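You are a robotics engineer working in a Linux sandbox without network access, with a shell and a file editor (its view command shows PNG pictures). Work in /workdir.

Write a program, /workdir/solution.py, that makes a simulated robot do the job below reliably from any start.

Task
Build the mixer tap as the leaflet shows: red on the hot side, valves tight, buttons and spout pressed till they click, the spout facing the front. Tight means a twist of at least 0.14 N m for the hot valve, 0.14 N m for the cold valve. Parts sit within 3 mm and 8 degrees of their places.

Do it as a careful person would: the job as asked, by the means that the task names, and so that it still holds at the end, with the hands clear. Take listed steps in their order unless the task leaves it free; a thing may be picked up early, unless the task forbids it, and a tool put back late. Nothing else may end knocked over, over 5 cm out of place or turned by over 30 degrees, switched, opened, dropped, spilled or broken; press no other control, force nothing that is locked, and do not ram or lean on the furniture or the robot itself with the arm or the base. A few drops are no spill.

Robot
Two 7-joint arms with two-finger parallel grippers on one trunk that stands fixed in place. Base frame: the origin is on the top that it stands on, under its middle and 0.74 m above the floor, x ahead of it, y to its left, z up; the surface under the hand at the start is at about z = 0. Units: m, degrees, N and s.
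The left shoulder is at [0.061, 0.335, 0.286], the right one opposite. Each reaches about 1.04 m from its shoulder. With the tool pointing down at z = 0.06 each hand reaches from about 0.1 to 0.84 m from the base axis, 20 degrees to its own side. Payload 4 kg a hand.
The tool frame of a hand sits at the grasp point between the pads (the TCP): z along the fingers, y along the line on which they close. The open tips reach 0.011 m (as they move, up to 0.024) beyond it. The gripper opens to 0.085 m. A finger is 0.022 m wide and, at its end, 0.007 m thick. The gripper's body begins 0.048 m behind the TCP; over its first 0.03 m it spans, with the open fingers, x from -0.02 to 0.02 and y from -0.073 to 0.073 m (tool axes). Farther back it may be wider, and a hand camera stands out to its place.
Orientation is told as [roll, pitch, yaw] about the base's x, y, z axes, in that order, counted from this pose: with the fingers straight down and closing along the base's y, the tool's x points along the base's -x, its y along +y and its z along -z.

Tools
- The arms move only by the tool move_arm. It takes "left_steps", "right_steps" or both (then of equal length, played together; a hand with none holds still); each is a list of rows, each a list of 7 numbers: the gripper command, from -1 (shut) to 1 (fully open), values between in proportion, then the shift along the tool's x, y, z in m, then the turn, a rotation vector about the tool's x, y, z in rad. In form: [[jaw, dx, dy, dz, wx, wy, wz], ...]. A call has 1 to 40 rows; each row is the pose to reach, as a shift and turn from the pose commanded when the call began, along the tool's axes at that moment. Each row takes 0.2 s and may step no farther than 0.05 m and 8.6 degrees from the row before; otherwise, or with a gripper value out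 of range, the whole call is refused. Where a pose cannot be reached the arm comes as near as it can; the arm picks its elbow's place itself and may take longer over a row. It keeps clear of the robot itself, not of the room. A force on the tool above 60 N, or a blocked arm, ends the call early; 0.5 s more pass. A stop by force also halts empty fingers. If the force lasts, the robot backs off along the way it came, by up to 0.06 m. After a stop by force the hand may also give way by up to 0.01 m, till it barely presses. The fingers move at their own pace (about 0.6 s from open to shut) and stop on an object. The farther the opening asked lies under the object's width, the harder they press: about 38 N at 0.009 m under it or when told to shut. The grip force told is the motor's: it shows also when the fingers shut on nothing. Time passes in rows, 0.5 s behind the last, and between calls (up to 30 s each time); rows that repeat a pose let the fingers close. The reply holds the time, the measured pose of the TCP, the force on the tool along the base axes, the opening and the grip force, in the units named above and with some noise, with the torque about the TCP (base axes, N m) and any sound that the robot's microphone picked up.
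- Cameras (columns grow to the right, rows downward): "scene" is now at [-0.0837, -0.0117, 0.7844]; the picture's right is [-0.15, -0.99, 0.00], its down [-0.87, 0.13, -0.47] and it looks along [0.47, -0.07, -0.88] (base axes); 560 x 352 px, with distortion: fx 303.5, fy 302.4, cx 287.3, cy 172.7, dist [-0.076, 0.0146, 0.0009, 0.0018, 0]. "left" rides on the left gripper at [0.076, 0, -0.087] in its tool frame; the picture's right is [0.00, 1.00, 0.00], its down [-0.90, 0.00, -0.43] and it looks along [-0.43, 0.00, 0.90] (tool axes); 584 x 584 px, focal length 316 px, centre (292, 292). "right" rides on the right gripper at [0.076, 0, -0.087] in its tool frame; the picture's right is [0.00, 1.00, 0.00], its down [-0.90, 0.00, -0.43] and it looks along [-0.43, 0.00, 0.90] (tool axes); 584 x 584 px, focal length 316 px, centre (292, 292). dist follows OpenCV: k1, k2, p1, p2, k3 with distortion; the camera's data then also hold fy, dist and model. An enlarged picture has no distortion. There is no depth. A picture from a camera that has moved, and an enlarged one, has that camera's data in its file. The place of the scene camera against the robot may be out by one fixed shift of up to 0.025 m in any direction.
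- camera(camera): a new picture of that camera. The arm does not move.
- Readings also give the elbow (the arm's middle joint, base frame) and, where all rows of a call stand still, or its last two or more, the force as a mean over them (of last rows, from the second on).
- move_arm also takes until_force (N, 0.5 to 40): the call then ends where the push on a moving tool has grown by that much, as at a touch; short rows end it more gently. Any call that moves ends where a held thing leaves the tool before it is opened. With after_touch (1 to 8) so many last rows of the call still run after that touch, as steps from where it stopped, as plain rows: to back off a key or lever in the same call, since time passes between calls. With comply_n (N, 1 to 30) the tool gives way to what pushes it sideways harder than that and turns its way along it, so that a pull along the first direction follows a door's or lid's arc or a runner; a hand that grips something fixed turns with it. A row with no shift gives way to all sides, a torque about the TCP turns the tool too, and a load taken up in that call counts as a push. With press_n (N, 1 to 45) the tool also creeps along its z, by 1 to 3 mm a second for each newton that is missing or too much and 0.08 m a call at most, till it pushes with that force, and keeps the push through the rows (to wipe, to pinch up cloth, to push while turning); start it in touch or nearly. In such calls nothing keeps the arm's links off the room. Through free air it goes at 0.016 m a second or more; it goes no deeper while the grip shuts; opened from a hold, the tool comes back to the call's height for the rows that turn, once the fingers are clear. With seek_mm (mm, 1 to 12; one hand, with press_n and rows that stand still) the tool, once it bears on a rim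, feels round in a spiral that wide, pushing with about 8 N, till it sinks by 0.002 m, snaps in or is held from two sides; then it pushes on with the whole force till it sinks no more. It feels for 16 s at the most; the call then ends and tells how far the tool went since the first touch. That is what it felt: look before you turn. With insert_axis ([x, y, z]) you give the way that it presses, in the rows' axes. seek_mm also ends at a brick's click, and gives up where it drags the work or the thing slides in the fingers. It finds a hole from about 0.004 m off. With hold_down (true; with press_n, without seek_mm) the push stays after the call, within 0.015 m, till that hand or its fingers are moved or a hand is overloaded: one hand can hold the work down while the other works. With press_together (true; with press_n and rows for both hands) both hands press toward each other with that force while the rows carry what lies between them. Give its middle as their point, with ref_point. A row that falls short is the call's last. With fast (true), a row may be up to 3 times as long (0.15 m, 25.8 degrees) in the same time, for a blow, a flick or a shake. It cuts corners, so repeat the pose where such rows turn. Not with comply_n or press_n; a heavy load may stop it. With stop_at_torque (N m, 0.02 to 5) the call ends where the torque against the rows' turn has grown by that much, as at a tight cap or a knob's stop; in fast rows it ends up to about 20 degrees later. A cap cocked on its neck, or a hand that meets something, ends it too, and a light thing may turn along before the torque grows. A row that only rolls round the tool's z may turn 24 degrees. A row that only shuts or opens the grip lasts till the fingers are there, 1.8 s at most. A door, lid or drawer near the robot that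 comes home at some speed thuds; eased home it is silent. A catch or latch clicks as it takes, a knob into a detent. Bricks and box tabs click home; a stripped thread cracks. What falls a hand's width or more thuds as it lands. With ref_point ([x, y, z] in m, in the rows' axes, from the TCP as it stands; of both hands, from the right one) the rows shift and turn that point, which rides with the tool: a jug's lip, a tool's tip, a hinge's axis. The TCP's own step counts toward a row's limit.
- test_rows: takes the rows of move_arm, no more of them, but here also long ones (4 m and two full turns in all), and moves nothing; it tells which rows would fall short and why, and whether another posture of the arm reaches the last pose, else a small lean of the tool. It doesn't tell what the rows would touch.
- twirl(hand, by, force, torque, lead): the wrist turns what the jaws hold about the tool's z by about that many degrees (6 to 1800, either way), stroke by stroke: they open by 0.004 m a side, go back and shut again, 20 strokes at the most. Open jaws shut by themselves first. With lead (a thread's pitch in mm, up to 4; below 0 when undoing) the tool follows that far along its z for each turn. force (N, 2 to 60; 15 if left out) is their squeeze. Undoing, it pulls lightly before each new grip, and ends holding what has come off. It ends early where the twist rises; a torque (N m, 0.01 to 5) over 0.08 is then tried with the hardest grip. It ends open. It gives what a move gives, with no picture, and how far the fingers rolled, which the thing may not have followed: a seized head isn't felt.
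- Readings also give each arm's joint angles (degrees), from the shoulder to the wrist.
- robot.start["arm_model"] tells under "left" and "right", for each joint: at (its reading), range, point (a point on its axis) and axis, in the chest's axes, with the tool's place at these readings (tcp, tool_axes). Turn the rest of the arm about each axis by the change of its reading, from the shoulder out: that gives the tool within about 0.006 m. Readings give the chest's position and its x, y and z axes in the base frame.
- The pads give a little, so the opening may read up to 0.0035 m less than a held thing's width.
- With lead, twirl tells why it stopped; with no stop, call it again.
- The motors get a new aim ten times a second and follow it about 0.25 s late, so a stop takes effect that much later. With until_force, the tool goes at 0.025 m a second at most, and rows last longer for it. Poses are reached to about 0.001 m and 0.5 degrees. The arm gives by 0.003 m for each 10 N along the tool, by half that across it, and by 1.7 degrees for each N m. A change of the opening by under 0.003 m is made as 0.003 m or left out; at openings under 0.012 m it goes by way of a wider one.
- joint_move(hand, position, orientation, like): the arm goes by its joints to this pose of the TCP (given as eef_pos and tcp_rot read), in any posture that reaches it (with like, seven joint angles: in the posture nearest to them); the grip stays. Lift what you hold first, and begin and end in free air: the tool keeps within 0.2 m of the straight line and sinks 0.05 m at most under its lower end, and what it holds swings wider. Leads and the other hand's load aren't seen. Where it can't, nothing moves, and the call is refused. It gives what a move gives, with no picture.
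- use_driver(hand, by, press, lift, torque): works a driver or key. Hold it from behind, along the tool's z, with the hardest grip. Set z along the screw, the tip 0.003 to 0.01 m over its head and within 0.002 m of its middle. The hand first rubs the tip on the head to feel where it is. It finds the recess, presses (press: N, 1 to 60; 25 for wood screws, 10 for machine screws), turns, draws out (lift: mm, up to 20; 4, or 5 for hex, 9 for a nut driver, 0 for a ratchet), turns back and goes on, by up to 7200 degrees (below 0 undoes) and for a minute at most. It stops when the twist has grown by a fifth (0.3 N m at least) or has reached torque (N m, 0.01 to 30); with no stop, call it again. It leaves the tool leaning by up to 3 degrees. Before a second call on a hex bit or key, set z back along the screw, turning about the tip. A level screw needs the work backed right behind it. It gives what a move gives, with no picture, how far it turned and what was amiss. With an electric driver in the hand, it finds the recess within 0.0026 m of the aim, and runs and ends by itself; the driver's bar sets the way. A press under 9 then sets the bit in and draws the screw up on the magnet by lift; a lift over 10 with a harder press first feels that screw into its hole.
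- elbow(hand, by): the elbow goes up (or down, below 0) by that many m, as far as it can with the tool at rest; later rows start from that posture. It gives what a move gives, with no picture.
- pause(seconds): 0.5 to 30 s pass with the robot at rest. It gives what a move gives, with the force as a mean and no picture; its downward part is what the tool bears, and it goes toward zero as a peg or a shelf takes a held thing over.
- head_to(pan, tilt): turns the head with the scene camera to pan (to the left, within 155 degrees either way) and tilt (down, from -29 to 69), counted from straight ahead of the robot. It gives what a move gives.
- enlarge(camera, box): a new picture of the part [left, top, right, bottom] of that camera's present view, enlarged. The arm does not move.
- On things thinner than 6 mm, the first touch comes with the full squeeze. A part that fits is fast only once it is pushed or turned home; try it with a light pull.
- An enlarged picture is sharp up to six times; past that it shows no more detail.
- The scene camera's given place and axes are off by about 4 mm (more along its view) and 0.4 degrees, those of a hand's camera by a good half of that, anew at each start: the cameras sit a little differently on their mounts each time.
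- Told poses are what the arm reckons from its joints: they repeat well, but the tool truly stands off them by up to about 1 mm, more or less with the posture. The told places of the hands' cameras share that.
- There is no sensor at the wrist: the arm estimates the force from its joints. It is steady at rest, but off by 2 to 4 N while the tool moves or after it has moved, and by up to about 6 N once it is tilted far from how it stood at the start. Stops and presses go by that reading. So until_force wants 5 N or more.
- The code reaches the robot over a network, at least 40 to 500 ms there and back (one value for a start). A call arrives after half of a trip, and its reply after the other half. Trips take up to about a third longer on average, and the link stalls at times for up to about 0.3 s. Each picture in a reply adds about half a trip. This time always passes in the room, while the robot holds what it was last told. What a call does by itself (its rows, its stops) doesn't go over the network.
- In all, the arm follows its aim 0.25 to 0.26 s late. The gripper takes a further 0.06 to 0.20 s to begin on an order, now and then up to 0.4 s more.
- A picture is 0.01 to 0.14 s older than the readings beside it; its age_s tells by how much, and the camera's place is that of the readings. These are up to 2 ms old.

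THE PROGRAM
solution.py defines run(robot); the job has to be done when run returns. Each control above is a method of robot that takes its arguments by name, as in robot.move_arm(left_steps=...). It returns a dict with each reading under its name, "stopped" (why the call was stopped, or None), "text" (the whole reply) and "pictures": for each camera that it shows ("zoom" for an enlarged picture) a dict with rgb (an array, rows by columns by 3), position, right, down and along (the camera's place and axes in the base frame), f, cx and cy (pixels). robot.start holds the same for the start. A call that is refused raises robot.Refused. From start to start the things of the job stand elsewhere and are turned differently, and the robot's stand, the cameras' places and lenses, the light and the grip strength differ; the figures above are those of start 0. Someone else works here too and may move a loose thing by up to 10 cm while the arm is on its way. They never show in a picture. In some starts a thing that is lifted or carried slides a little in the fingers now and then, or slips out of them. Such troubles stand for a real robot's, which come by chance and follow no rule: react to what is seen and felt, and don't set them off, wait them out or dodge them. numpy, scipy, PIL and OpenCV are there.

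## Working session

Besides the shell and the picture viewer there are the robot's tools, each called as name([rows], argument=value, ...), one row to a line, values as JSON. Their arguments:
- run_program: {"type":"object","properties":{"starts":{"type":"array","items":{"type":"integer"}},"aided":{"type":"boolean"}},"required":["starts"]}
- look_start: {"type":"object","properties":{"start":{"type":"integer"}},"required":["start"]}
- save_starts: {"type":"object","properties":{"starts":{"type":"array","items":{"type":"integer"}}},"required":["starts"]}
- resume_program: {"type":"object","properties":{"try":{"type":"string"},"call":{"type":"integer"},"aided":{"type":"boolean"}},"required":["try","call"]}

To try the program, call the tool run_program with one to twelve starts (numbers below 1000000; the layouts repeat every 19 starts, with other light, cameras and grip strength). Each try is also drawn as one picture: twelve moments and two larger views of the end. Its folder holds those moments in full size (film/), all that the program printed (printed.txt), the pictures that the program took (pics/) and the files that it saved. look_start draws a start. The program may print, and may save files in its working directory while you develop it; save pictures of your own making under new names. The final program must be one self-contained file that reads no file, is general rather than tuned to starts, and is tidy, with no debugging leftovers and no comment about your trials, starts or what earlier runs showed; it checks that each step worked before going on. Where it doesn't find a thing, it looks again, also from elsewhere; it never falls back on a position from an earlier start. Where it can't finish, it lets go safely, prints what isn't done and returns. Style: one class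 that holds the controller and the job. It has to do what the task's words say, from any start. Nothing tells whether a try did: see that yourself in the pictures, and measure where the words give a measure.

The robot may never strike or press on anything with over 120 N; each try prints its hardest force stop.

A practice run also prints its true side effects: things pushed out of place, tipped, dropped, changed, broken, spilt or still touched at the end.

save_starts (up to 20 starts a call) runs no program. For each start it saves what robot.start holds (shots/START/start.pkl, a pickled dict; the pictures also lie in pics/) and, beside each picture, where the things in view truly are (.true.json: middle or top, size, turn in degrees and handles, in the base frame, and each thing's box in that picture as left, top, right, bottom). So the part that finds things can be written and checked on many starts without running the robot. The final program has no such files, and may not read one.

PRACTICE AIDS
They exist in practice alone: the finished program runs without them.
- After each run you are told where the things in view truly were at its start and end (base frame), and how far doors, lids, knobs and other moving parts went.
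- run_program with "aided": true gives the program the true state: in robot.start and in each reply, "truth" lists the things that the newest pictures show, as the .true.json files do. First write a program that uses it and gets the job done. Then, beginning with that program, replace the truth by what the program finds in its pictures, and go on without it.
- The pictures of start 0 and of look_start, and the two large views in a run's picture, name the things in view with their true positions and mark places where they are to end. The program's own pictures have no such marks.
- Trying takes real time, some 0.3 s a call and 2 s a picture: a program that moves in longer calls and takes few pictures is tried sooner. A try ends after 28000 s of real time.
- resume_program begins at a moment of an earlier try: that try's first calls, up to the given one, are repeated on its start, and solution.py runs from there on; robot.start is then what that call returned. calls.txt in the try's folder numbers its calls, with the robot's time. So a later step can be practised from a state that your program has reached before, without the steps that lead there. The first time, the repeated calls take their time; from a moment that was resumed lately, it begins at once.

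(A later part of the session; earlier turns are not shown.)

```bash
cd /workdir; cat src/p2.py
```

```text
# ------------------------------------------------------------------------------------- sight

def make_view(rgb, focal, centre, camera, opening=None):
    """A picture without distortion. The opening is that of the fingers in a hand's picture.

    Where the picture has a fourth channel and that is 0, its edges are ignored.
    """
    return Record(rgb=rgb, focal=focal, centre=np.array(centre), camera=camera, opening=opening, fields={})


def pixels(view, seen):
    """The pixels of points that are given in the camera's frame."""
    return view.centre + view.focal * seen[..., :2] / np.maximum(seen[..., 2:], 1e-3)


def project(view, points):
    return pixels(view, (points - view.camera[:3, 3]) @ view.camera[:3, :3])


def at_height(view, pixel, z):
    """The points at height z that these pixels show."""
    ray = (pixel - view.centre) / view.focal @ view.camera[:3, :2].T + view.camera[:3, 2]
    return view.camera[:3, 3] + ray * (z - view.camera[2, 3]) / np.minimum(ray[..., 2:], -1e-3)


def magnification(view, point):
    """Pixels per metre at a point."""
    return view.focal / ((point - view.camera[:3, 3]) @ view.camera[:3, 2])


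def sample(image, pixel):
    count = pixel.size // 2
    grid = np.zeros((count // 1024 * 1024 + 1024, 2), np.float32)
    grid[:count] = pixel.reshape(-1, 2) - 0.5
    values = cv2.remap(image, grid.reshape(-1, 1024, 2), None, cv2.INTER_LINEAR)
    return values.reshape(len(grid), -1)[:count].reshape(*pixel.shape[:-1], -1)


def cropped(view, point, radius, cell):
    """The part of a view round a point, with pixels no finer than cell."""
    scale, size = magnification(view, point), np.array(view.rgb.shape[1::-1])
    middle, shrink = project(view, point), min(1, 1 / (cell * scale))
    low = np.clip(middle - 1.25 * radius * scale, 0, size - 40).astype(int)
    high = np.clip(middle + 1.25 * radius * scale, low + 40, size).astype(int)
    rgb = cv2.resize(view.rgb[low[1]:high[1], low[0]:high[0]], None, fx=shrink, fy=shrink,
                     interpolation=cv2.INTER_AREA)
    return make_view(rgb, view.focal * shrink, (view.centre - low) * shrink, view.camera, view.opening)


def blank_out(view, cylinders):
    """Has the edges ignored where these cylinders show in a view."""
    if view.rgb.shape[2] == 3:
        view.rgb = np.dstack([view.rgb, np.ones_like(view.rgb[..., 0])])
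    circle = moved(turn('z', np.arange(0, 360, 20)), np.array([1.0, 0, 0]))[:, 0, :2]
    mask = view.rgb[..., 3].copy()
    for a, b, radius in zip(cylinders[:, :3], cylinders[:, 3:6], cylinders[:, 6] + 0.003):
        rim = radius * circle @ np.linalg.svd([b - a])[2][1:]
        ends = np.r_[a + rim - 0.002 * unit(b - a), b + rim + 0.002 * unit(b - a)]
        if (magnification(view, ends) > 0).all():
            cv2.fillConvexPoly(mask, cv2.convexHull(project(view, ends).astype(np.int32)), 0)
    view.rgb[..., 3], view.fields = mask, {}


def stitched(tiles):
    """One view out of several enlarged ones that were taken from the same place."""
    focal, size = tiles[0].focal, np.array(tiles[0].rgb.shape[1::-1])
    low = np.min([-t.centre / t.focal for t in tiles], 0) * focal
    high = np.max([(size - t.centre) / t.focal for t in tiles], 0) * focal
    width, height = (int(n) for n in high - low)
    total = np.zeros((height, width, 4), np.float32)
    for tile in tiles:
        feather = np.outer(*(np.bartlett(n + 2)[1:-1] ** 2 for n in tile.rgb.shape[:2]))[..., None]
        scale = focal / tile.focal
        warp = np.c_[scale * np.eye(2), (0.5 - tile.centre) * scale - low - 0.5]
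        total += cv2.warpAffine(np.dstack([tile.rgb * feather, feather]).astype(np.float32), warp, (width, height))
    rgb = (total[..., :3] / np.maximum(total[..., 3:], 1e-20)).round().astype(np.uint8)
    return make_view(rgb, focal, -low, tiles[0].camera, tiles[0].opening)


def gradients(view):
    """The gradients of a view as vectors of twice their angle, and their energy."""
    image = cv2.GaussianBlur(16 * np.sqrt(view.rgb[..., :3].astype(np.float32) + 4), (0, 0), 0.8)
    gx, gy = cv2.Scharr(image, -1, 1, 0) / 32, cv2.Scharr(image, -1, 0, 1) / 32
    xx, yy, xy = (np.einsum('ijk,ijk->ij', a, b) for a, b in ((gx, gx), (gy, gy), (gx, gy)))
    return np.dstack([xx - yy, 2 * xy]) * view.rgb[..., 3:].min(2, initial=1, keepdims=True), xx + yy


def edge_field(view, blur=0.0):
    """The edges of a view as vectors of twice their angle, about 1 long whatever their contrast."""
    if 'sharp' not in view.fields:
        vectors, energy = gradients(view)
        level = cv2.GaussianBlur(energy, (0, 0), 2.0) + 0.3 * energy + 3 * np.median(energy[::3, ::3]) + 1
        view.fields['sharp'] = vectors / level[..., None]
    octave = round(2 * np.log2(max(blur, 0.5)))
    if octave <= -2:
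        return view.fields['sharp']
    if octave not in view.fields:
        gain = np.float32(np.sqrt(1 + 2.0 ** octave))
        view.fields[octave] = cv2.GaussianBlur(view.fields['sharp'], (0, 0), 2 ** (octave / 2)) * gain
    return view.fields[octave]


def doubled(normals):
    return np.stack([normals[:, 0] ** 2 - normals[:, 1] ** 2, 2 * normals[:, 0] * normals[:, 1]], 1)


def pattern_of(line):
    """What an outline expects of the edge field, less what mere straight lines would give."""
    expected = doubled(line.normal)
    expected -= line.weight @ expected / (line.weight.sum() + 1e-9)
    return expected * line.weight[:, None] / max(line.weight.sum(), 0.6 * line.total, 1e-9)


VOXEL = 0.0005


def make_shape(pieces, loops=(), gap=0.002):
    """The edges of a thing made of turned pieces, and of closed loops of straight edges.

    A piece is a profile and its pose. The profile's corners run anticlockwise; each is radius and
    height in mm, then optionally the weight of its rim and that of the outline of the next side.
    """
    rims, sides, hull, profiles = [], [], [], []
    for corners, pose in pieces:
        table = np.array([(corner + (1, 1))[:4] for corner in corners], float)
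        profile = table[:, :2] / 1000
        runs = np.roll(profile, -1, 0) - profile
        normals = unit(runs[:, ::-1] * [1, -1])
        origin, (x, y, z) = pose[:3, 3], pose[:3, :3].T
        profiles.append((profile, origin, z))
        for i, (radius, height) in enumerate(profile):
            angles = np.linspace(0, 2 * np.pi, max(12, int(2 * np.pi * radius / gap)), endpoint=False)[:, None]
            out = np.cos(angles) * x + np.sin(angles) * y
            hull.append(origin + radius * out + height * z)
            if radius > 0 and table[i, 2] > 0:
                bisector = unit(normals[i] + normals[i - 1])
                rims.append(np.c_[hull[-1], np.cross(z, out), bisector[0] * out + bisector[1] * z,
                                  np.full(len(out), table[i, 2])])
            count = int(norm(runs[i]) / gap + 0.4)
            if normals[i, 0] > 0.1 and table[i, 3] > 0:
                sides += [np.r_[profile[i] + runs[i] * (k + 0.5) / count, normals[i], table[i, 3], origin, x, y, z]
                          for k in range(count)]
    for loop in loops:
        loop = np.array(loop) / 1000
        for a, b in zip(loop, np.roll(loop, -1, 0)):
            rims.append([np.r_[p, unit(b - a), 0, 0, 1, 1] for p in np.linspace(a, b, int(norm(b - a) / gap / 2))])
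    hull = np.concatenate(hull)
    low = hull.min(0) - 0.002
    solid = np.zeros(((hull.max(0) + 0.002 - low) / VOXEL).astype(int) + 1, bool)
    for profile, origin, axis in profiles:
        fill_turned(solid, low, profile, origin, axis)
    return Record(rims=np.concatenate(rims), sides=np.reshape(sides, (-1, 17)), low=low, solid=solid,
                  hull=hull[::max(1, len(hull) // 150)], middle=(hull.min(0) + hull.max(0)) / 2, sketches={})


def fill_turned(solid, low, profile, origin, axis):
    """Marks the voxels that lie inside one turned piece."""
    (radius, top), bottom = profile.max(0), profile[:, 1].min() - 0.001
    section = np.zeros((int((top - bottom) * 1e4) + 20, int(radius * 1e4) + 20), np.uint8)
    cv2.fillPoly(section, [np.round((profile - [0, bottom]) * 1e4).astype(np.int32)], 1)
    ends, pad = origin + np.outer([bottom, top], axis), radius * np.sqrt(1.0001 - axis ** 2)
    first = np.maximum((ends.min(0) - pad - low) / VOXEL, 0).astype(int)
    last = np.minimum((ends.max(0) + pad - low) / VOXEL + 1, solid.shape).astype(int)
    grid = np.ix_(*[(low[k] + (np.arange(first[k], last[k]) + 0.5) * VOXEL - origin[k]).astype(np.float32)
                    for k in range(3)])
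    z = sum(g * np.float32(a) for g, a in zip(grid, axis))
    r = np.sqrt(np.maximum(sum(g * g for g in grid) - z * z, 0))
    solid[tuple(map(slice, first, last))] |= section[
        np.clip(((z - np.float32(bottom)) * 1e4).astype(np.int16), 0, len(section) - 1),
        np.minimum((r * 1e4).astype(np.int16), section.shape[1] - 1)] > 0


def self_hidden(shape, points, eye):
    steps = np.arange(0.0005, 0.06, 0.0012)[:, None]
    cells = (((points - shape.low)[:, None] + unit(eye - points)[:, None] * steps) / VOXEL).astype(np.int32)
    return shape.solid.ravel()[np.ravel_multi_index(np.moveaxis(cells, -1, 0), shape.solid.shape, 'clip')].any(1)


def edges_from(shape, eye):
    """The rims and outlines that an eye sees: rows of point, tangent, outward normal and weight."""
    r, height, out, up, weight = shape.sides[:, :5].T[..., None]
    origin, x, y, z = np.split(shape.sides[:, 5:], 4, 1)
    ex, ey, ez = (((eye - origin) * axis).sum(1, keepdims=True) for axis in (x, y, z))
    cosine = (out * r - up * (ez - height)) / (out * np.hypot(ex, ey) + 1e-9)
    edges = [shape.rims]
    for side in (1, -1):
        angle = np.arctan2(ey, ex) + side * np.arccos(np.clip(cosine, -1, 1))
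        e = np.cos(angle) * x + np.sin(angle) * y
        rows = np.c_[origin + r * e + height * z, out * z - up * e, out * e + up * z, weight]
        edges.append(rows[abs(cosine[:, 0]) < 0.97])
    edges = np.concatenate(edges)
    return edges[~self_hidden(shape, edges[:, :3] + 0.0006 * edges[:, 6:9], eye)]


def sketch_from(shape, eye):
    """A thinned-out edges_from that is kept for all eyes in about that direction."""
    key = (*np.round(6 * unit(eye - shape.middle)), norm(eye) < 0.45)
    if key not in shape.sketches:
        edges = edges_from(shape, shape.middle + unit(np.array(key[:3])) * (0.2 if key[3] else 0.8))
        shape.sketches[key] = edges[::len(edges) // 130 + 1].astype(np.float32)
    return shape.sketches[key]


def outline(shape, view, seen_pose, edges_of=edges_from):
    """Where the edges of a shape, posed in the camera's frame, fall in a view."""
    rotation, position = seen_pose[:3, :3], seen_pose[:3, 3]
    edges = edges_of(shape, -position @ rotation)
    seen = edges[:, :3] @ rotation.T + position
    pixel, scale = pixels(view, seen), view.focal / seen[:, 2]
    tangent = 1e4 * (pixels(view, seen + 1e-4 * edges[:, 3:6] @ rotation.T) - pixel)
    length = np.hypot(*tangent.T) + 1e-9
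    weight = edges[:, 9] * np.minimum(length / scale, 1)
    keep = (pixel > 3).all(1) & (pixel < np.array(view.rgb.shape[1::-1]) - 3).all(1) & (weight > 0.05)
    if view.opening is not None:
        keep &= ~behind_fingers(seen, view.opening)
    return Record(points=edges[keep, :3], pixel=pixel[keep], weight=weight[keep], scale=scale[keep],
                  normal=(tangent[:, ::-1] * [1, -1] / length[:, None])[keep], total=weight.sum())


def support(shape, view, seen_pose):
    """How well a view bears out the edges of a posed shape: 0 by chance, near 1 at best."""
    line = outline(shape, view, seen_pose)
    if len(line.pixel) < 12:
        return 0.0
    found = sample(edge_field(view, 0.0002 * line.scale.mean()), line.pixel)
    return float((found / np.maximum(norm(found, axis=1), 1)[:, None] * pattern_of(line)).sum())


def align(shape, views, seen_pose, spread, widths):
    """The numbers x with which seen_pose(x, view) lays the shape's edges best on those of the views.

    spread tells how far each number may lie from 0; widths (mm) narrow the search round by round.
    """
    spread = np.asarray(spread, float)
    x, steps = np.zeros(len(spread)), np.linspace(-3, 3, 31)
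    for width in np.array(widths) / 1000:
        slopes, profiles, weights = [], [], []
        for view in views:
            line = outline(shape, view, seen_pose(x, view))
            if len(line.pixel) < 8:
                continue
            nudged = pixels(view, moved(np.array([seen_pose(x + d, view) for d in 1e-5 * np.eye(len(x))]), line.points))
            slopes.append((((nudged - line.pixel) * line.normal).sum(2) * 1e5 / line.scale / width).T)
            across = line.pixel[:, None] + (line.normal * line.scale[:, None] * width)[:, None] * steps[:, None]
            found = sample(edge_field(view, 0.15 * width * line.scale.mean()), across)
            profiles.append(np.maximum((found * doubled(line.normal)[:, None]).sum(2), 0) ** 2)
            weights.append(line.weight)
        if not slopes:
            break
        slopes, profiles, weights = map(np.concatenate, (slopes, profiles, weights))
        change = np.zeros(len(x))
        for sigma in (1.2, 1, 0.8, 0.7, 0.6, 0.5, 0.45, 0.4, 0.4, 0.4):
            votes = profiles * np.exp(-0.5 * ((steps - (slopes @ change)[:, None]) / sigma) ** 2)
            mass = votes.sum(1)
            pull = slopes.T * (0.1 * weights * mass / (mass + 0.3) / sigma ** 2)
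            change = np.linalg.solve(pull @ slopes + np.diag(spread ** -2),
                                     pull @ (votes @ steps / (mass + 1e-9)) - x / spread ** 2)
        x = x + change
    return x


def fit(shape, views, pose, spread, widths=(2, 1.2, 0.7, 0.35), axes=np.eye(4)):
    """Refines a pose; spread is that of its shift and its turn (rad) along the given axes.

    Gives the pose and its support in each view.
    """
    pivot = axes.copy()
    pivot[:3, 3] = moved(pose, shape.middle)[0]
    local = inv(pivot) @ pose
    seen_pivot = {id(view): inv(view.camera) @ pivot for view in views}
    x = align(shape, views, lambda x, view: seen_pivot[id(view)] @ as_pose(x) @ local, spread, widths)
    pose = pivot @ as_pose(x) @ local
    return pose, [support(shape, view, inv(view.camera) @ pose) for view in views]


def slide_over(shape, view, poses, reach):
    """Slides each pose over a view by up to reach. Gives the best place of each and its score."""
    middles = moved(poses, shape.middle)[:, 0]
    span = 2 * int(reach * magnification(view, middles[0]) / 2 + 1)
    field = np.pad(edge_field(view, 1.4), ((span, span), (span, span), (0, 0))).view(np.complex64)[..., 0]
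    windows = np.lib.stride_tricks.sliding_window_view(field, (2 * span + 1,) * 2)[..., ::2, ::2]
    slides, scores = np.zeros((len(poses), 2)), np.zeros(len(poses))
    for i, seen_pose in enumerate(inv(view.camera) @ poses):
        line = outline(shape, view, seen_pose, sketch_from)
        columns, rows = line.pixel.astype(int).T
        match = np.einsum('i,ijk', (pattern_of(line) @ [1, -1j]).astype(np.complex64), windows[rows, columns]).real
        scores[i], slides[i] = match.max(), np.unravel_index(match.argmax(), match.shape)[::-1]
    poses = poses.copy()
    poses[:, :3, 3] += at_height(view, project(view, middles) + 2 * slides - span, middles[:, 2:]) - middles
    return poses, scores


def busy_spots(view, size, z=0.025):
    """Places at height z where bold edges of many directions crowd within size, and how densely."""
    if 'bold' not in view.fields:
        vectors, energy = gradients(view)
        bold = np.dstack([vectors, norm(vectors, axis=2)]) / (energy[..., None] + 100)
        view.fields['bold'] = cv2.resize(bold, None, fx=0.25, fy=0.25, interpolation=cv2.INTER_AREA)
    scale = magnification(view, at_height(view, np.array(view.rgb.shape[1::-1]) / 2, z))
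    smooth = cv2.GaussianBlur(view.fields['bold'], (0, 0), 0.4 * size * scale / 4)
    crowd = smooth[..., 2] - norm(smooth[..., :2], axis=2)
    peaks = crowd == ndimage.maximum_filter(crowd, int(size * scale / 4) + 3)
    return at_height(view, 4 * np.argwhere(peaks)[:, ::-1] + 2, z), crowd[peaks] / crowd.max()


def hue_at(view, points):
    """'red' or 'blue' if many of these points look so, else None."""
    if len(points) < 3:
        return None
    red, green, blue = np.log(sample(view.rgb, project(view, points))[:, :3] + 8.0).T
    shares = {'red': np.mean(red - green > 0.55), 'blue': np.mean(blue - red > 0.45)}
    return max(shares, key=shares.get) if max(shares.values()) > 0.25 else None


def is_wood(rgb):
    """Tells the warm table top from the board, the paper and the walls."""
    warmth = np.log(rgb[..., 0] + 8.0) - np.log(rgb[..., 2] + 8.0)
    return warmth > np.percentile(warmth, 90) - 0.35
```

```bash
cd /workdir; cat src/p3.py
```

```text
# ------------------------------------------------------------------------ the tap and its bench
# The bench frame lies on the table under the middle of the tap body, with the front toward -x.
# A part's frame lies in the middle of its foot, with z up along its axis.

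HERE = np.eye(4)
SEAT_SPAN = 0.076
BOARD_MIDDLE, BOARD_SIZE = 0.06, (0.26, 0.68)
SIDE_WALL, BACK_WALL, FRONT_EDGE = 0.595, 0.43, -0.365
LEAFLET_FOOT, LEAFLET_SLOPE, LEAFLET_WIDTH, LEAFLET_TOP = 0.205, 54, 0.42, 0.27
# Blocks that stand on the table, as middle x and y, half sizes and top: board, body, plate, cradle.
BLOCKS = np.array([(60, 0, 130, 340, 12), (0, 0, 45, 125, 38), (0, 0, 28, 104, 48),
                   (90.5, 94, 17, 4, 20), (90.5, 23, 17, 4, 20), (135, -34, 4, 17, 20)]) / 1000


def upright(x, y, *steps):
    """Cylinders on one upright axis, each given as radius, foot and top in mm."""
    return [(x, y, foot, x, y, top, radius) for radius, foot, top in steps]


BOSS_POSTS = np.array(upright(0, 0, (16, 0, 78)) + [
    post for y in (-76, 76) for post in upright(0, y, (18.3, 0, 66), (11, 0, 68.8))]) / 1000
POSTS = np.r_[BOSS_POSTS, np.array([
    post for side in (-1, 1) for post in upright(-25, 185 * side, (15, 0, 21), (11, 0, 25))
    + upright(50, 185 * side, (12.5, 0, 28.5)) + upright(60, 275 * side, (4, 0, 24))]) / 1000]

SEAT = [(8.5, 46, 0), (19, 46, 0), (19, 64.5), (17.5, 66), (11, 66, 0.7), (11, 68.3, 0.7), (10.5, 68.8, 0.7),
        (9, 68.8), (8.5, 68.3)]
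SOCKET = [(8.5, 46, 0), (16, 46, 0), (16, 76.8), (14.8, 78), (9.7, 78), (8.5, 76.8)]
WASHER = [(11.5, 0), (17, 0), (17, 4), (11.5, 4)]
VALVE = [(0, 0), (7, 0, 0.5), (8, 1, 0.5), (8, 14.5, 0.5), (14.5, 14.5, 0), (15, 15), (15, 17.5), (14, 18, 0, 0),
         (14, 32, 0, 0), (13.75, 32), (13.75, 34.3), (13, 35), (4, 35, 0.5), (4, 62, 0.5), (3, 63, 0.5), (0, 63)]
STEM = [(0, 35), (4, 35, 0), (4, 62), (3, 63), (0, 63)]
COVER = [(19.7, 0), (23.5, 0), (23.5, 3.8), (21.8, 6), (21.8, 35, 0), (21, 38, 0), (18.7, 40.3), (18.7, 41.3),
         (16.5, 42), (12, 47), (5.2, 47), (5.2, 44, 0.5), (19.7, 36, 0)]
HUB = [(5.7, 0), (9.8, 0), (11, 1.2), (11, 16.8), (9.8, 18), (5.7, 18), (4.5, 16.8), (4.5, 1.2)]
SPOKE = [(0, 10), (4.2, 10, 0), (3.3, 19, 0), (5, 22, 0), (5.5, 24.5, 0), (5, 26.5, 0), (3.5, 28.5, 0.5), (0, 28.5)]
BUTTON = [(4.2, 0), (9.9, 0, 0.5), (10.5, 0.6), (10.5, 6.3), (9.6, 7, 0.7, 0), (9.6, 8.6, 0, 0), (10.5, 8.8),
          (10.5, 10.2), (8.3, 12), (0, 12), (0, 6), (4.2, 6, 0)]
RING = [(17, 0), (24, 0), (24, 8), (19.5, 14), (17, 14)]
RISER = [(0, 0), (7, 0), (8, 1), (8, 5), (8, 7), (8, 12), (8, 14), (8, 22, 0.5), (12.2, 22, 0.5), (13.2, 23),
         (13.2, 28), (12.2, 29), (10, 29, 0.5), (10, 132, 0), (0, 132)]
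OUTLET = [(0, 0), (10.5, 0), (11.5, 1), (11.5, 20), (0, 20)]
BEND = [(0, -6.5), (10, -6.5, 0), (10, 6.5, 0), (0, 6.5)]

BOSSES = [(SOCKET, HERE), (SEAT, shift(y=SEAT_SPAN)), (SEAT, shift(y=-SEAT_SPAN))]
SPOKES = [(SPOKE, shift(z=0.0115) @ turn('z', a) @ turn('y', 90)) for a in (0, 90, 180, 270)]
ARC = [(BEND, shift(-0.044, 0, 0.132) @ turn('y', -a) @ shift(0.0437)) for a in np.arange(7.5, 180, 15)]
SPOUT = [(RISER, HERE), (OUTLET, shift(-0.088, 0, 0.1105))] + ARC

BODY = make_shape(BOSSES)
BENCH = make_shape(BOSSES, [[(x + dx * a, y + dy * b, top) for a, b in ((-1, -1), (1, -1), (1, 1), (-1, 1))]
                            for x, y, dx, dy, top in 1000 * BLOCKS[:2]], gap=0.003)
DOTS = {side: np.array([(-35.6 + x, 91.5 * side + y, 38) for x, y in product((-2, 0, 2), repeat=2)]) / 1000
        for side in (-1, 1)}

LEANS = (0, 10, 20, 32, 45, 55, 65, 80, 90, 115, 125, 135)


def grips(spins, width, height, depths, leans=LEANS, shifts=(0,), cost=0):
    """Ways to hold a part, each with the tool's pose in the part's frame.

    The jaws close across the part's axis, at the given height and spin. The fingers lean from that
    axis, reach past it by one of the depths, and may be shifted sideways (all in mm).
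    """
    return [Record(width=width / 1000, lean=lean,
                   cost=cost + 1.5 * min(abs(lean), 90) + 25 * depths.index(depth) + 3 * abs(aside),
                   tool=(turn('z', spin) @ shift(z=height / 1000) @ turn('y', lean) @ DOWN
                         @ shift(aside / 1000, 0, depth / 1000 - tip_reach(width / 1000))))
            for spin, lean, depth, aside in product(spins, sorted({*leans, *(-a for a in leans)}), depths, shifts)
            if lean or not aside]


def make_kind(name, pieces, solids, holds, onto, home, entry, tilts, lays, spins=(0,), tint=None, **traits):
    """A kind of part.

    onto lists the profiles that show at its place, each with its height. home and entry are the
    heights of its foot when it is put there, and where it first meets the tap. It may be found resting
    at the tilts and spins given, and be laid down at the tilts in lays. tint lists radius and height of
    rings just over its red or blue. Its traits: it looks the same after a spin by period, has to be aligned
    with the body, has a fastening that draws it in by travel, and is in place within slack.
    """
    shape = make_shape(pieces)
    size = norm(shape.hull - shape.middle, axis=1).max()
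    cell = float(np.clip(size / 30, 0.0006, 0.002))
    rests = [turn('z', heading) @ turn('y', tilt) @ turn('z', spin) for tilt, spin in product(tilts, spins)
             for heading in np.linspace(0, 360, int(0.9 * np.sin(np.radians(tilt)) * size / cell + 1), False)]
    rings = tint and moved(turn('z', np.arange(0, 360, 20)), np.insert(tint, 1, 0, 1) / 1000).reshape(-1, 3)
    traits = {'period': 15, 'aligned': False, 'fastening': None, 'travel': 0, 'slack': 0.002, **traits}
    return Record(name=name, shape=shape, size=size, cell=cell, solids=np.array(solids) / 1000, grips=holds,
                  place=make_shape([(profile, shift(z=z / 1000)) for profile, z in onto]), home=home / 1000,
                  entry=entry / 1000, rests=np.array(rests), lays=lays, spins=spins, tint=rings, **traits)


ASIDE = (0, -6, 6)
KINDS = [
    make_kind('washer', [(WASHER, HERE)], upright(0, 0, (17, 0, 4)),
              grips([0], 34, 2, (1.6, 1, 0.4), LEANS[:4], ASIDE), [(SEAT, 0)], 66, 68.8,
              (0, 20, 40, 60), (0, 45), slack=0.0013),
    make_kind('valve', [(VALVE, HERE)], upright(0, 0, (8, 0, 15), (15.5, 14.5, 35), (4, 35, 63)),
              grips([0, 60, 120], 27.5, 26, (6, 3), LEANS[:9]), [(SEAT, 0), (WASHER, 66)], 61, 70,
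              (0, 72, 90, 108), (90,), tint=[(9, 35.7), (14.5, 33.5)], period=180, fastening='thread', travel=0.0045),
    make_kind('cover', [(COVER, HERE)], upright(0, 0, (23.5, 0, 6), (21.8, 6, 42), (14, 42, 47)),
              grips([0], 47, 28, (10, 5)), [(SEAT, 0), (VALVE, 56.5)], 48, 119.5,
              (0, 15, 30, 45, 90, 180), (0, 90)),
    make_kind('handle', [(HUB, HERE)] + SPOKES,
              upright(0, 0, (11, 0, 18)) + [(-28.5, 0, 11.5, 28.5, 0, 11.5, 5.5), (0, -28.5, 11.5, 0, 28.5, 11.5, 5.5)],
              grips([45], 36, 11.5, (8.5, 5), LEANS[:2]) + grips([0], 57, 11.5, (7, 4), LEANS, ASIDE, cost=30),
              [(COVER, 48), (STEM, 56.5)], 95, 119.5,
              (0, 15, 30, 45, 150, 180), (0, 35, 50, 65), range(0, 90, 15), period=90, aligned=True),
    make_kind('button', [(BUTTON, HERE)], upright(0, 0, (10.5, 0, 12)),
              grips([0], 21, 6, (4.2, 2.5), LEANS, ASIDE), [(HUB, 95), (STEM, 56.5)], 114, 119.5,
              (0, 25, 90, 180), (0, 35, 50, 90), tint=[(5, 12.7), (10.9, 10.6)], fastening='snap', slack=0.0025),
    make_kind('ring', [(RING, HERE)], upright(0, 0, (24, 0, 14)),
              grips([0], 48, 6, (4, 2.5), LEANS, ASIDE), [(SOCKET, 0)], 48, 78,
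              (0, 15, 30, 45, 160, 180), (0, 35, 50, 65)),
    make_kind('spout', SPOUT,
              upright(0, 0, (8, 0, 22), (13.5, 22, 28), (10, 28, 132)) + upright(-88, 0, (11.5, 110, 132))
              + [(*1000 * moved(pose, np.array([[0, 0, -0.007], [0, 0, 0.007]])).ravel(), 10) for _, pose in ARC],
              grips([-90, 90], 20, 83, (12, 8), (32, 40, 50, 65, 90)), [(SOCKET, 0), (RING, 48)], 56, 78,
              (90,), (90,), (-90, 90), period=360, aligned=True, fastening='snap', slack=0.003)]


def sides_of(kind):
    return (0,) if kind.name in ('ring', 'spout') else (1, -1)


def make_steps(hot_side):
    """The leaflet's steps in order. The sides of a pair take turns at coming first, which saves a change of hands."""
    steps = []
    for number, kind in enumerate(KINDS):
        for side in sides_of(kind)[::(-1) ** number]:
            axis = shift(y=side * SEAT_SPAN)
            spins = np.arange(0, 360, 90 if kind.fastening == 'thread' else kind.period)
            steps.append(Record(kind=kind, title={hot_side: 'hot ', -hot_side: 'cold ', 0: ''}[side] + kind.name,
                                tint=None if kind.tint is None else 'red' if side == hot_side else 'blue',
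                                axis=axis, goals=axis @ shift(z=kind.home) @ turn('z', spins),
                                part=None, fast=False, doubts=0, turnovers=0))
    return steps


def middle_of(kind, pose):
    return moved(pose, kind.shape.middle)[..., 0, :]


def solids_of(part):
    return moved_cylinders(part.pose, part.kind.solids)


def followed(kind, before, after):
    """The least motion that takes a part from one pose to another, given its symmetry."""
    period = kind.period if kind.aligned else 1e-3
    spin = heading_of(inv(before) @ after)
    return after @ turn('z', wrapped(spin, period) - spin) @ inv(before)


def favour(poses):
    """A head start for the poses in which parts rest most often: upright, or else lying or upside down."""
    tilt = tilt_of(poses)
    return 0.05 * (tilt < 8) + 0.04 * (abs(wrapped(tilt, 90)) < 8)


def varied_best(kind, poses, scores, count):
    """The best few of some scored poses that are not alike."""
    chosen = []
    for i in np.argsort(-scores)[:12 * count]:
        if len(chosen) < count and all(poses[i, :3, 2] @ poses[j, :3, 2] < 0.97
                                       or norm(poses[i, :3, 3] - poses[j, :3, 3]) > 0.004 for j in chosen):
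            chosen.append(i)
    return poses[chosen], scores[chosen]


def best_fit(kind, view, guesses, rise, tip, widths):
    """The pose of a resting part, fitted from the best of some guesses, and its support.

    rise and tip tell how far off its height and its tilt (rad) may be. A part that nearly stands upright is taken to do so.
    """
    def fitted(pose, tilt):
        spread = [0.006, 0.006, rise, tilt, tilt, 0.2]
        new, (seen,) = fit(kind.shape, [view], pose, spread, widths)
        return seen, new

    seen, pose = max((fitted(guess, tip) for guess in guesses), key=lambda result: result[0] + favour(result[1]))
    if tilt_of(pose) < 10:
        level = shift(*middle_of(kind, pose)) @ turn('z', heading_of(pose)) @ shift(*-kind.shape.middle)
        level_seen, level = fitted(level, 1e-6)
        if level_seen > seen - 0.04:
            return level, level_seen
    return pose, seen
```

```bash
cd /workdir; cat src/p4.py
```

```text
# ----------------------------------------------------------------------------------- the job

TOUCH = 7            # N of push that count as a touch
TIGHT = 0.3          # N m: well over the twist asked for, as the wrist feels it only roughly
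THREAD_PITCH = 1.5   # mm
STAND_OFF = 0.05     # how far the open hand waits behind a grasp
GAPS = (0.009, 0.004)  # by how much the fingers open wider than a part, with room and without
FINE = (2, 1.2, 0.7, 0.35)  # mm: the search widths of a close fit
HOVER = 0.14         # the height at which a part waits over its place
CONVINCING = 0.42    # support from which a part counts as seen


class TapBuilder:
    """Drives the two arms and the cameras, and builds the tap with them."""

    def __init__(self, robot):
        self.robot = robot
        self.readings = robot.start
        self.lenses = robot.start['pictures']
        self.mounts = {camera: HERE for camera in ('scene', *HANDS)}
        self.drift = {hand: np.zeros(3) for hand in HANDS}
        self.jaws = {hand: FULLY_OPEN for hand in HANDS}
        self.parked = set()
        self.rest_joints = {}
        self.hand = 'left'
        self.held = None
        self.clicked = False
        self.bench = None
        self.bench_for = {}
        self.leaflet = 0.0
        self.hot_side = None
        self.parts = []
        self.false_leads = []
        self.lost_track = True

    # ---- controls and readings

    def call(self, control, **arguments):
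        reply = getattr(self.robot, control)(**arguments)
        self.readings = {**self.readings, **reply}
        sounds = [line for line in reply['text'].splitlines() if line.startswith('heard')]
        self.clicked |= any('snap' in sound or 'click' in sound for sound in sounds)
        if self.held and ('left the tool' in (reply['stopped'] or '') or self.opening() < 0.003):
            self.held, self.lost_track = None, True
            raise RuntimeError('it slipped out of the fingers')
        return reply

    def tool(self, hand=None):
        """A hand's pose, reckoned so that it agrees with the told place of its camera."""
        hand = hand or self.hand
        pose = shift(*self.readings[hand + '_eef_pos'] + self.drift[hand])
        pose[:3, :3] = Rotation.from_euler('xyz', self.readings[hand + '_tcp_rot'], degrees=True).as_matrix()
        return pose @ DOWN

    def joints(self, hand=None):
        return np.array(self.readings[(hand or self.hand) + '_joint angles'], float)

    def opening(self, hand=None):
        return self.readings[(hand or self.hand) + '_opening']

    def play(self, steps, **options):
        """Moves the working hand through these shifts and turns. Tells why it stopped, if it did."""
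        jaw = float(np.clip(2 * self.jaws[self.hand] / FULLY_OPEN - 1, -1, 1))
        self.parked.discard(self.hand)
        rows = [[jaw, *map(float, step)] for step in steps]
        return self.call('move_arm', **{self.hand + '_steps': rows}, **options)['stopped']

    def set_jaws(self, opening):
        if abs(opening - self.jaws[self.hand]) > 0.001:
            self.jaws[self.hand] = opening
            self.play(np.zeros((1, 6)))

    def slide(self, goal, stride=0.03, rest=0, **options):
        """Moves the tool straight to a pose. Tells why it stopped, if it did."""
        way = as_step(inv(self.tool()) @ goal)
        count = int(min(max(norm(way[:3]) / stride, np.degrees(norm(way[3:])) / 7) + 1, 38))
        stopped = self.play([way * min(k / count, 1) for k in range(1, count + rest + 1)], **options)
        if not options and (stopped or apart(self.tool(), goal)[0] > 0.008):
            raise RuntimeError(f'the arm did not get there ({stopped})')
        return stopped

    def settle(self, goal):
        """Slides to a pose, and takes out what error remains."""
        self.slide(goal, 0.02, rest=2)
        distance, angle = apart(self.tool(), goal)
        if distance > 0.0004 or angle > 0.6:
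            self.slide(goal, rest=1)

    def feel(self, goal, force=TOUCH):
        """Creeps to a pose, or as far as a touch. Tells whether it touched."""
        return bool(self.slide(goal, 0.003, until_force=force))

    # ---- keeping clear of things

    def floor(self, points):
        """The height of what lies under these points: table, board or tap body."""
        local = moved(inv(self.bench), points)[..., None, :2]
        return ((abs(local - BLOCKS[:, :2]) < BLOCKS[:, 2:4]).all(-1) * BLOCKS[:, 4]).max(-1)

    def things(self, without=None):
        """Cylinders round the posts of the bench and round the parts."""
        return np.concatenate([moved_cylinders(self.bench, POSTS)]
                              + [solids_of(part) for part in self.parts if part is not without])

    def clearance(self, hand, centres, radii, without=None):
        """The least gap between a group of spheres (the last axis of groups) and anything around."""
        other = 'left' if hand == 'right' else 'right'
        posture = self.joints(other) if hand == self.hand else self.rest_joints[other]
        shoulder, elbow, wrist, tool = (link[:3, 3] for link in links(other, posture))
        cylinders = np.r_[TRUNK, [np.r_[a + 0.05 * unit(a - b), b + 0.03 * unit(b - a), radius] for a, b, radius in
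                                  ((shoulder, elbow, 0.06), (elbow, wrist, 0.06), (wrist, tool, 0.095))]]
        gaps = centres[..., 2]
        if self.bench is not None:
            cylinders = np.r_[cylinders, self.things(without)]
            x, y, z = np.moveaxis(moved(inv(self.bench), centres), -1, 0)
            slope = np.radians(LEAFLET_SLOPE)
            leaflet = np.maximum(np.maximum((LEAFLET_FOOT - x) * np.sin(slope) + z * np.cos(slope), z - LEAFLET_TOP),
                                 abs(y - self.leaflet) - LEAFLET_WIDTH / 2 - 0.02)
            gaps = np.min([z, SIDE_WALL - 0.01 - abs(y), BACK_WALL - 0.01 - x, leaflet] + [
                np.maximum(np.maximum(abs(x - bx) - dx, abs(y - by) - dy), z - top) for bx, by, dx, dy, top in BLOCKS], 0)
        points = centres.reshape(-1, 3)
        ends = cylinders[:, :6].reshape(-1, 2, 3)
        near = ((ends.min(1) < points.max(0) + 0.18) & (ends.max(1) > points.min(0) - 0.18)).all(1)
        return (np.minimum(gaps, cylinder_gaps(centres, cylinders[near])) - radii).min(-1)

    def headroom(self, part, pose):
        """How far a part has to rise from this pose to be clear above its neighbours."""
        hull, things = moved(pose, part.kind.shape.hull), self.things(part)
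        near = norm(things[:, None, 3:5] - hull[:, :2], axis=2).min(1) < 0.05 + things[:, 6]
        return max(np.max(things[near][:, [2, 5]], initial=0) - hull[:, 2].min() + 0.02, 0.04)

    def workable(self, hand, stations, without=None, least=0.0001):
        """Which of several courses the hand can follow, each through (tool poses, opening) stations.

        Gives the indices of these courses, and for each its joint angles at the first station and
        their strain, posture by posture.
        """
        index = np.flatnonzero(stations[0][0][:, 2, 2] < 0.1)
        for tools, opening in stations[::-1]:
            if len(index):
                centres, radii = hand_spheres(opening)
                index = index[self.clearance(hand, moved(tools[index], centres), radii, without) > least]
        if not len(index):
            return index, np.zeros((0, 7)), np.zeros(0)
        joints, strain = map(np.array, zip(*(postures(hand, tools[index]) for tools, _ in stations)))
        strain = np.where(abs(joints - joints[0])[..., 4:].max((0, -1)) < 75, strain.max(0), np.inf)
        course, posture = np.nonzero(np.isfinite(strain))
        if len(course):
            free = self.clearance(hand, *arm_spheres(hand, joints[:, course, posture][[0, -1]])).min(0) > 0
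            course, posture = course[free], posture[free]
        return index[course], joints[0, course, posture], strain[course, posture]

    def margin_on(self, route):
        """By how much a route through these joint angles keeps more clearance than it needs."""
        path = np.concatenate([np.linspace(a, b, int(abs(b - a).max() / 3) + 2) for a, b in zip(route, route[1:])])
        tools = links(self.hand, path)[3]
        tools[:, :3, 3] += np.linspace(self.tool()[:3, 3] - tools[0, :3, 3], 0, len(path))
        centres, radii = hand_spheres(self.opening())
        if self.held:
            load = moved(self.held.in_hand, self.held.part.kind.shape.hull)
            centres, radii = np.r_[centres, load], np.r_[radii, np.full(len(load), 0.003)]
        gaps = np.minimum(self.clearance(self.hand, moved(tools, centres), radii, self.held and self.held.part),
                          self.clearance(self.hand, *arm_spheres(self.hand, path)) + 0.015)
        return gaps.min() - min(0.015, gaps[0] - 0.003, gaps[-1] - 0.003)

    def routes_to(self, goal):
        """Routes from the present joint angles to others: straight, raised at its ends, or past the rest pose."""
        def nearest(tool, joints):
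            options, strain = (a[0] for a in postures(self.hand, tool[None]))
            cost = abs(options - joints).max(1) + 0.2 * strain
            return [options[cost.argmin()]] if np.isfinite(cost.min()) else []

        def raised(joints, rise):
            return nearest(shift(z=rise) @ links(self.hand, joints)[3], joints) if rise else []

        start = self.joints()
        for first, last in sorted(product((0, 0.05, 0.1, 0.18), repeat=2), key=lambda r: sum(r) + 0.1 * all(r)):
            yield [start, *raised(start, first), *raised(goal, last), goal]
        for rise in (0, 0.1):
            yield [start, *raised(start, rise), *nearest(self.rest_pose(), goal), *raised(goal, rise), goal]

    def travel(self, tool, joints):
        """Takes the working hand through free air to a pose, in the posture given."""
        distance, angle = apart(self.tool(), tool)
        if distance < 0.02 and angle < 15 and abs(joints - self.joints()).max() < 30:
            self.slide(tool, rest=1)
            return
        route = next((route for route in self.routes_to(joints) if self.margin_on(route) >= 0), None)
        if route is None:
            raise RuntimeError('there is no free way for the arm')
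        stops = [q for a, b in zip(route, route[1:]) for q in np.linspace(a, b, int(abs(b - a).max() / 110) + 2)[1:]]
        self.parked.discard(self.hand)
        for stop in stops:
            pose = tool if stop is stops[-1] else links(self.hand, stop)[3]
            orientation = Rotation.from_matrix((pose @ DOWN)[:3, :3]).as_euler('xyz', degrees=True)
            try:
                reply = self.call('joint_move', hand=self.hand, position=(pose[:3, 3] - self.drift[self.hand]).tolist(),
                                  orientation=orientation.tolist(), like=stop.tolist())
            except self.robot.Refused:
                self.slide(pose)
            else:
                if reply['stopped']:
                    raise RuntimeError(reply['stopped'])

    def reach(self, tools, costs=0):
        """Travels to the handiest of these tool poses."""
        index, joints, strain = self.workable(self.hand, [(tools, self.opening())])
        if not len(index):
            raise RuntimeError('that is out of reach')
        best = (abs(joints - self.joints()).max(1) + strain + (np.zeros(len(tools)) + costs)[index]).argmin()
        self.travel(tools[index[best]], joints[best])

    def rest_pose(self):
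        side = HANDS[self.hand]
        return shift(0.38, 0.36 * side, 0.36) @ turn('z', 90 * side) @ DOWN

    def park(self, *hands):
        for hand in sorted(set(hands) - self.parked, key=lambda hand: hand != self.hand):
            self.hand = hand
            self.reach(self.rest_pose()[None])
            self.parked.add(hand)
            self.rest_joints[hand] = self.joints()

    def work_with(self, hand):
        self.park(*set(HANDS) - {hand})
        self.hand = hand
        self.bench = self.bench_for.get(hand, self.bench)

    def hand_near(self, point):
        return 'left' if point[1] > self.bench[1, 3] / 2 else 'right'

    # ---- looking

    def enlarged(self, camera, box):
        picture = self.call('enlarge', camera=camera, box=[int(edge) for edge in box])['pictures']['zoom']
        told = np.eye(4)
        told[:3] = np.c_[picture['right'], picture['down'], picture['along'], picture['position']]
        if camera in HANDS:
            self.drift[camera] += (told - self.tool(camera) @ HAND_CAMERA)[:3, 3]
        return make_view(picture['rgb'], picture['f'], (picture['cx'], picture['cy']), told @ self.mounts[camera],
                         self.opening(camera) if camera in HANDS else None)

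    def overview(self):
        return self.enlarged('scene', (0, 0, *self.lenses['scene']['rgb'].shape[1::-1]))

    def mosaic(self, camera, low, high, zoom):
        """A sharp view of the part of a camera's picture between two corners."""
        size = np.array(self.lenses[camera]['rgb'].shape[1::-1])
        tile = size // zoom
        low = np.clip(low, 0, size - tile)
        last = np.clip(high - tile, low, size - tile)
        counts = np.ceil((last - low) / (tile - 12)).astype(int) + 1
        return stitched([self.enlarged(camera, (x, y, x + tile[0], y + tile[1]))
                         for x, y in product(*(np.linspace(*span).astype(int) for span in zip(low, last, counts)))])

    def box_round(self, point, radius):
        """The box in the working hand's picture round a point, or None if it is not well in view."""
        lens = self.lenses[self.hand]
        view = make_view(None, lens['f'], (lens['cx'], lens['cy']), self.tool() @ HAND_CAMERA)
        middle, size = project(view, point), min(lens['rgb'].shape[:2])
        half = int(np.clip(1.15 * radius * magnification(view, point), size / 12 + 1, size / 2))
        if (abs(middle - size / 2) > 0.45 * size).any():
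            return None
        middle = np.clip(middle, half, size - half).astype(int)
        return np.r_[middle - half, middle + half]

    def close_up(self, point, radius):
        box = self.box_round(point, radius)
        if box is None:
            raise RuntimeError('it is out of the picture')
        return self.enlarged(self.hand, box)

    def aim_at(self, point, radius, earlier=()):
        """Brings the hand camera to bear on a point, from another side than the earlier views."""
        ray = np.array([-0.22, 0, 0.975])
        tools, costs = [], []
        for yaw, pitch, roll, far in product(range(0, 360, 30), (-35, 0, 25), (-30, 0, 30), (0, 0.07)):
            tool = turn('z', yaw) @ turn('y', pitch) @ turn('x', roll) @ DOWN
            sight = tool[:3, :3] @ ray
            tool[:3, 3] = point - (0.14 + 1.4 * radius + far) * sight - tool[:3, :3] @ HAND_CAMERA[:3, 3]
            alike = max([sight @ unit(point - view.camera[:3, 3]) for view in earlier], default=0)
            tools.append(tool)
            costs.append(0.8 * (abs(pitch) + abs(roll)) + 400 * far + 2000 * max(alike - 0.87, 0))
        self.reach(np.array(tools), costs)
        self.call('pause', seconds=0.5)

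    # ---- finding the bench

    def find_bench(self):
        """Finds the board, the body and the leaflet roughly, with the scene camera."""
        self.mounts['scene'] = HERE
        self.park(*HANDS)
        self.call('head_to', pan=0, tilt=62)
        self.call('pause', seconds=0.5)
        view = self.overview()
        cell = 0.005
        grid = np.moveaxis(np.mgrid[-0.05:0.8:cell, -0.7:0.7:cell, 0.012:0.013][..., 0], 0, -1)
        wood = is_wood(sample(view.rgb, project(view, grid))).astype(float)
        inner, outer = (ndimage.uniform_filter(wood, (np.add(BOARD_SIZE, rim) / cell).astype(int)) for rim in (0, 0.06))
        x, y, _ = grid[np.unravel_index((outer - inner).argmax(), wood.shape)]
        guesses = shift(x, y) @ turn('z', np.arange(-20, 21, 2)) @ shift(-BOARD_MIDDLE)
        poses, scores = slide_over(BENCH, view, guesses, 0.04)
        pose, (seen,) = fit(BENCH, [view], poses[scores.argmax()], [0.02] * 3 + [0.003, 0.003, 0.03], (8, 5, 3, 2))
        if seen < 0.3:
            raise RuntimeError('the board is not to be seen')
        self.bench = shift(*pose[:2, 3]) @ turn('z', heading_of(pose))
        across = np.arange(-0.5, 0.5, cell)
        paper = ~is_wood(sample(view.rgb, project(view, moved(pose, np.c_[0 * across + 0.26, across, 0 * across + 0.02]))))
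        self.leaflet = across[ndimage.uniform_filter1d(paper * 1.0, int(LEAFLET_WIDTH / cell), mode='constant').argmax()]
        return view, pose

    def calibrate(self, hand):
        """Finds how this hand's camera sits on its mount, and the body as this arm reckons it."""
        self.work_with(hand)
        side, views = HANDS[hand], []
        self.mounts[hand] = HERE
        for y, z, yaw in ((0.06, 0.25, 90), (0.05, 0.16, 15), (0.07, 0.16, 165), (0, 0.25, 165)):
            self.reach((self.bench @ shift(0, side * y, z) @ turn('z', side * yaw) @ DOWN)[None])
            self.call('pause', seconds=0.5)
            middle = moved(self.bench, np.array([0, side * 0.035, 0.065]))[0]
            views.append(self.close_up(middle, 0.075 if views else 0.12))
            if len(views) == 1:
                (pose,), _ = slide_over(BODY, cropped(views[0], middle, 0.16, 0.001), self.bench[None], 0.04)
                self.bench, _ = fit(BODY, views, pose, [0.005, 0.005, 1e-4, 1e-5, 1e-5, 0.01], (3, 2, 1))

        def seen_pose(x, view):
            return inv(view.camera @ as_pose(x)) @ self.bench @ as_pose(np.r_[x[6:9], 0, 0, x[9]])

        x = align(BODY, views, seen_pose, [0.003] * 3 + [0.005] * 3 + [0.004, 0.004, 0.0005, 0.01], (3, 2, 1.5, 1, 0.6, 0.4))
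        if min(support(BODY, view, seen_pose(x, view)) for view in views) < CONVINCING:
            raise RuntimeError('the tap body is not to be seen clearly')
        self.mounts[hand] = as_pose(x)
        self.bench = self.bench_for[hand] = self.bench @ as_pose(np.r_[x[6:9], 0, 0, x[9]])
        hues = [hue_at(view, moved(self.bench, DOTS[side])) for view in views]
        if any(hues):
            self.hot_side = side if hues.count('red') > hues.count('blue') else -side

    def get_bearings(self):
        view, bench_in_view = self.find_bench()
        for hand in ('right', 'left'):
            self.calibrate(hand)
        if self.hot_side is None:
            raise RuntimeError('the red and blue dots are not to be seen')
        self.mounts['scene'] = inv(view.camera) @ self.bench @ inv(bench_in_view) @ view.camera
```

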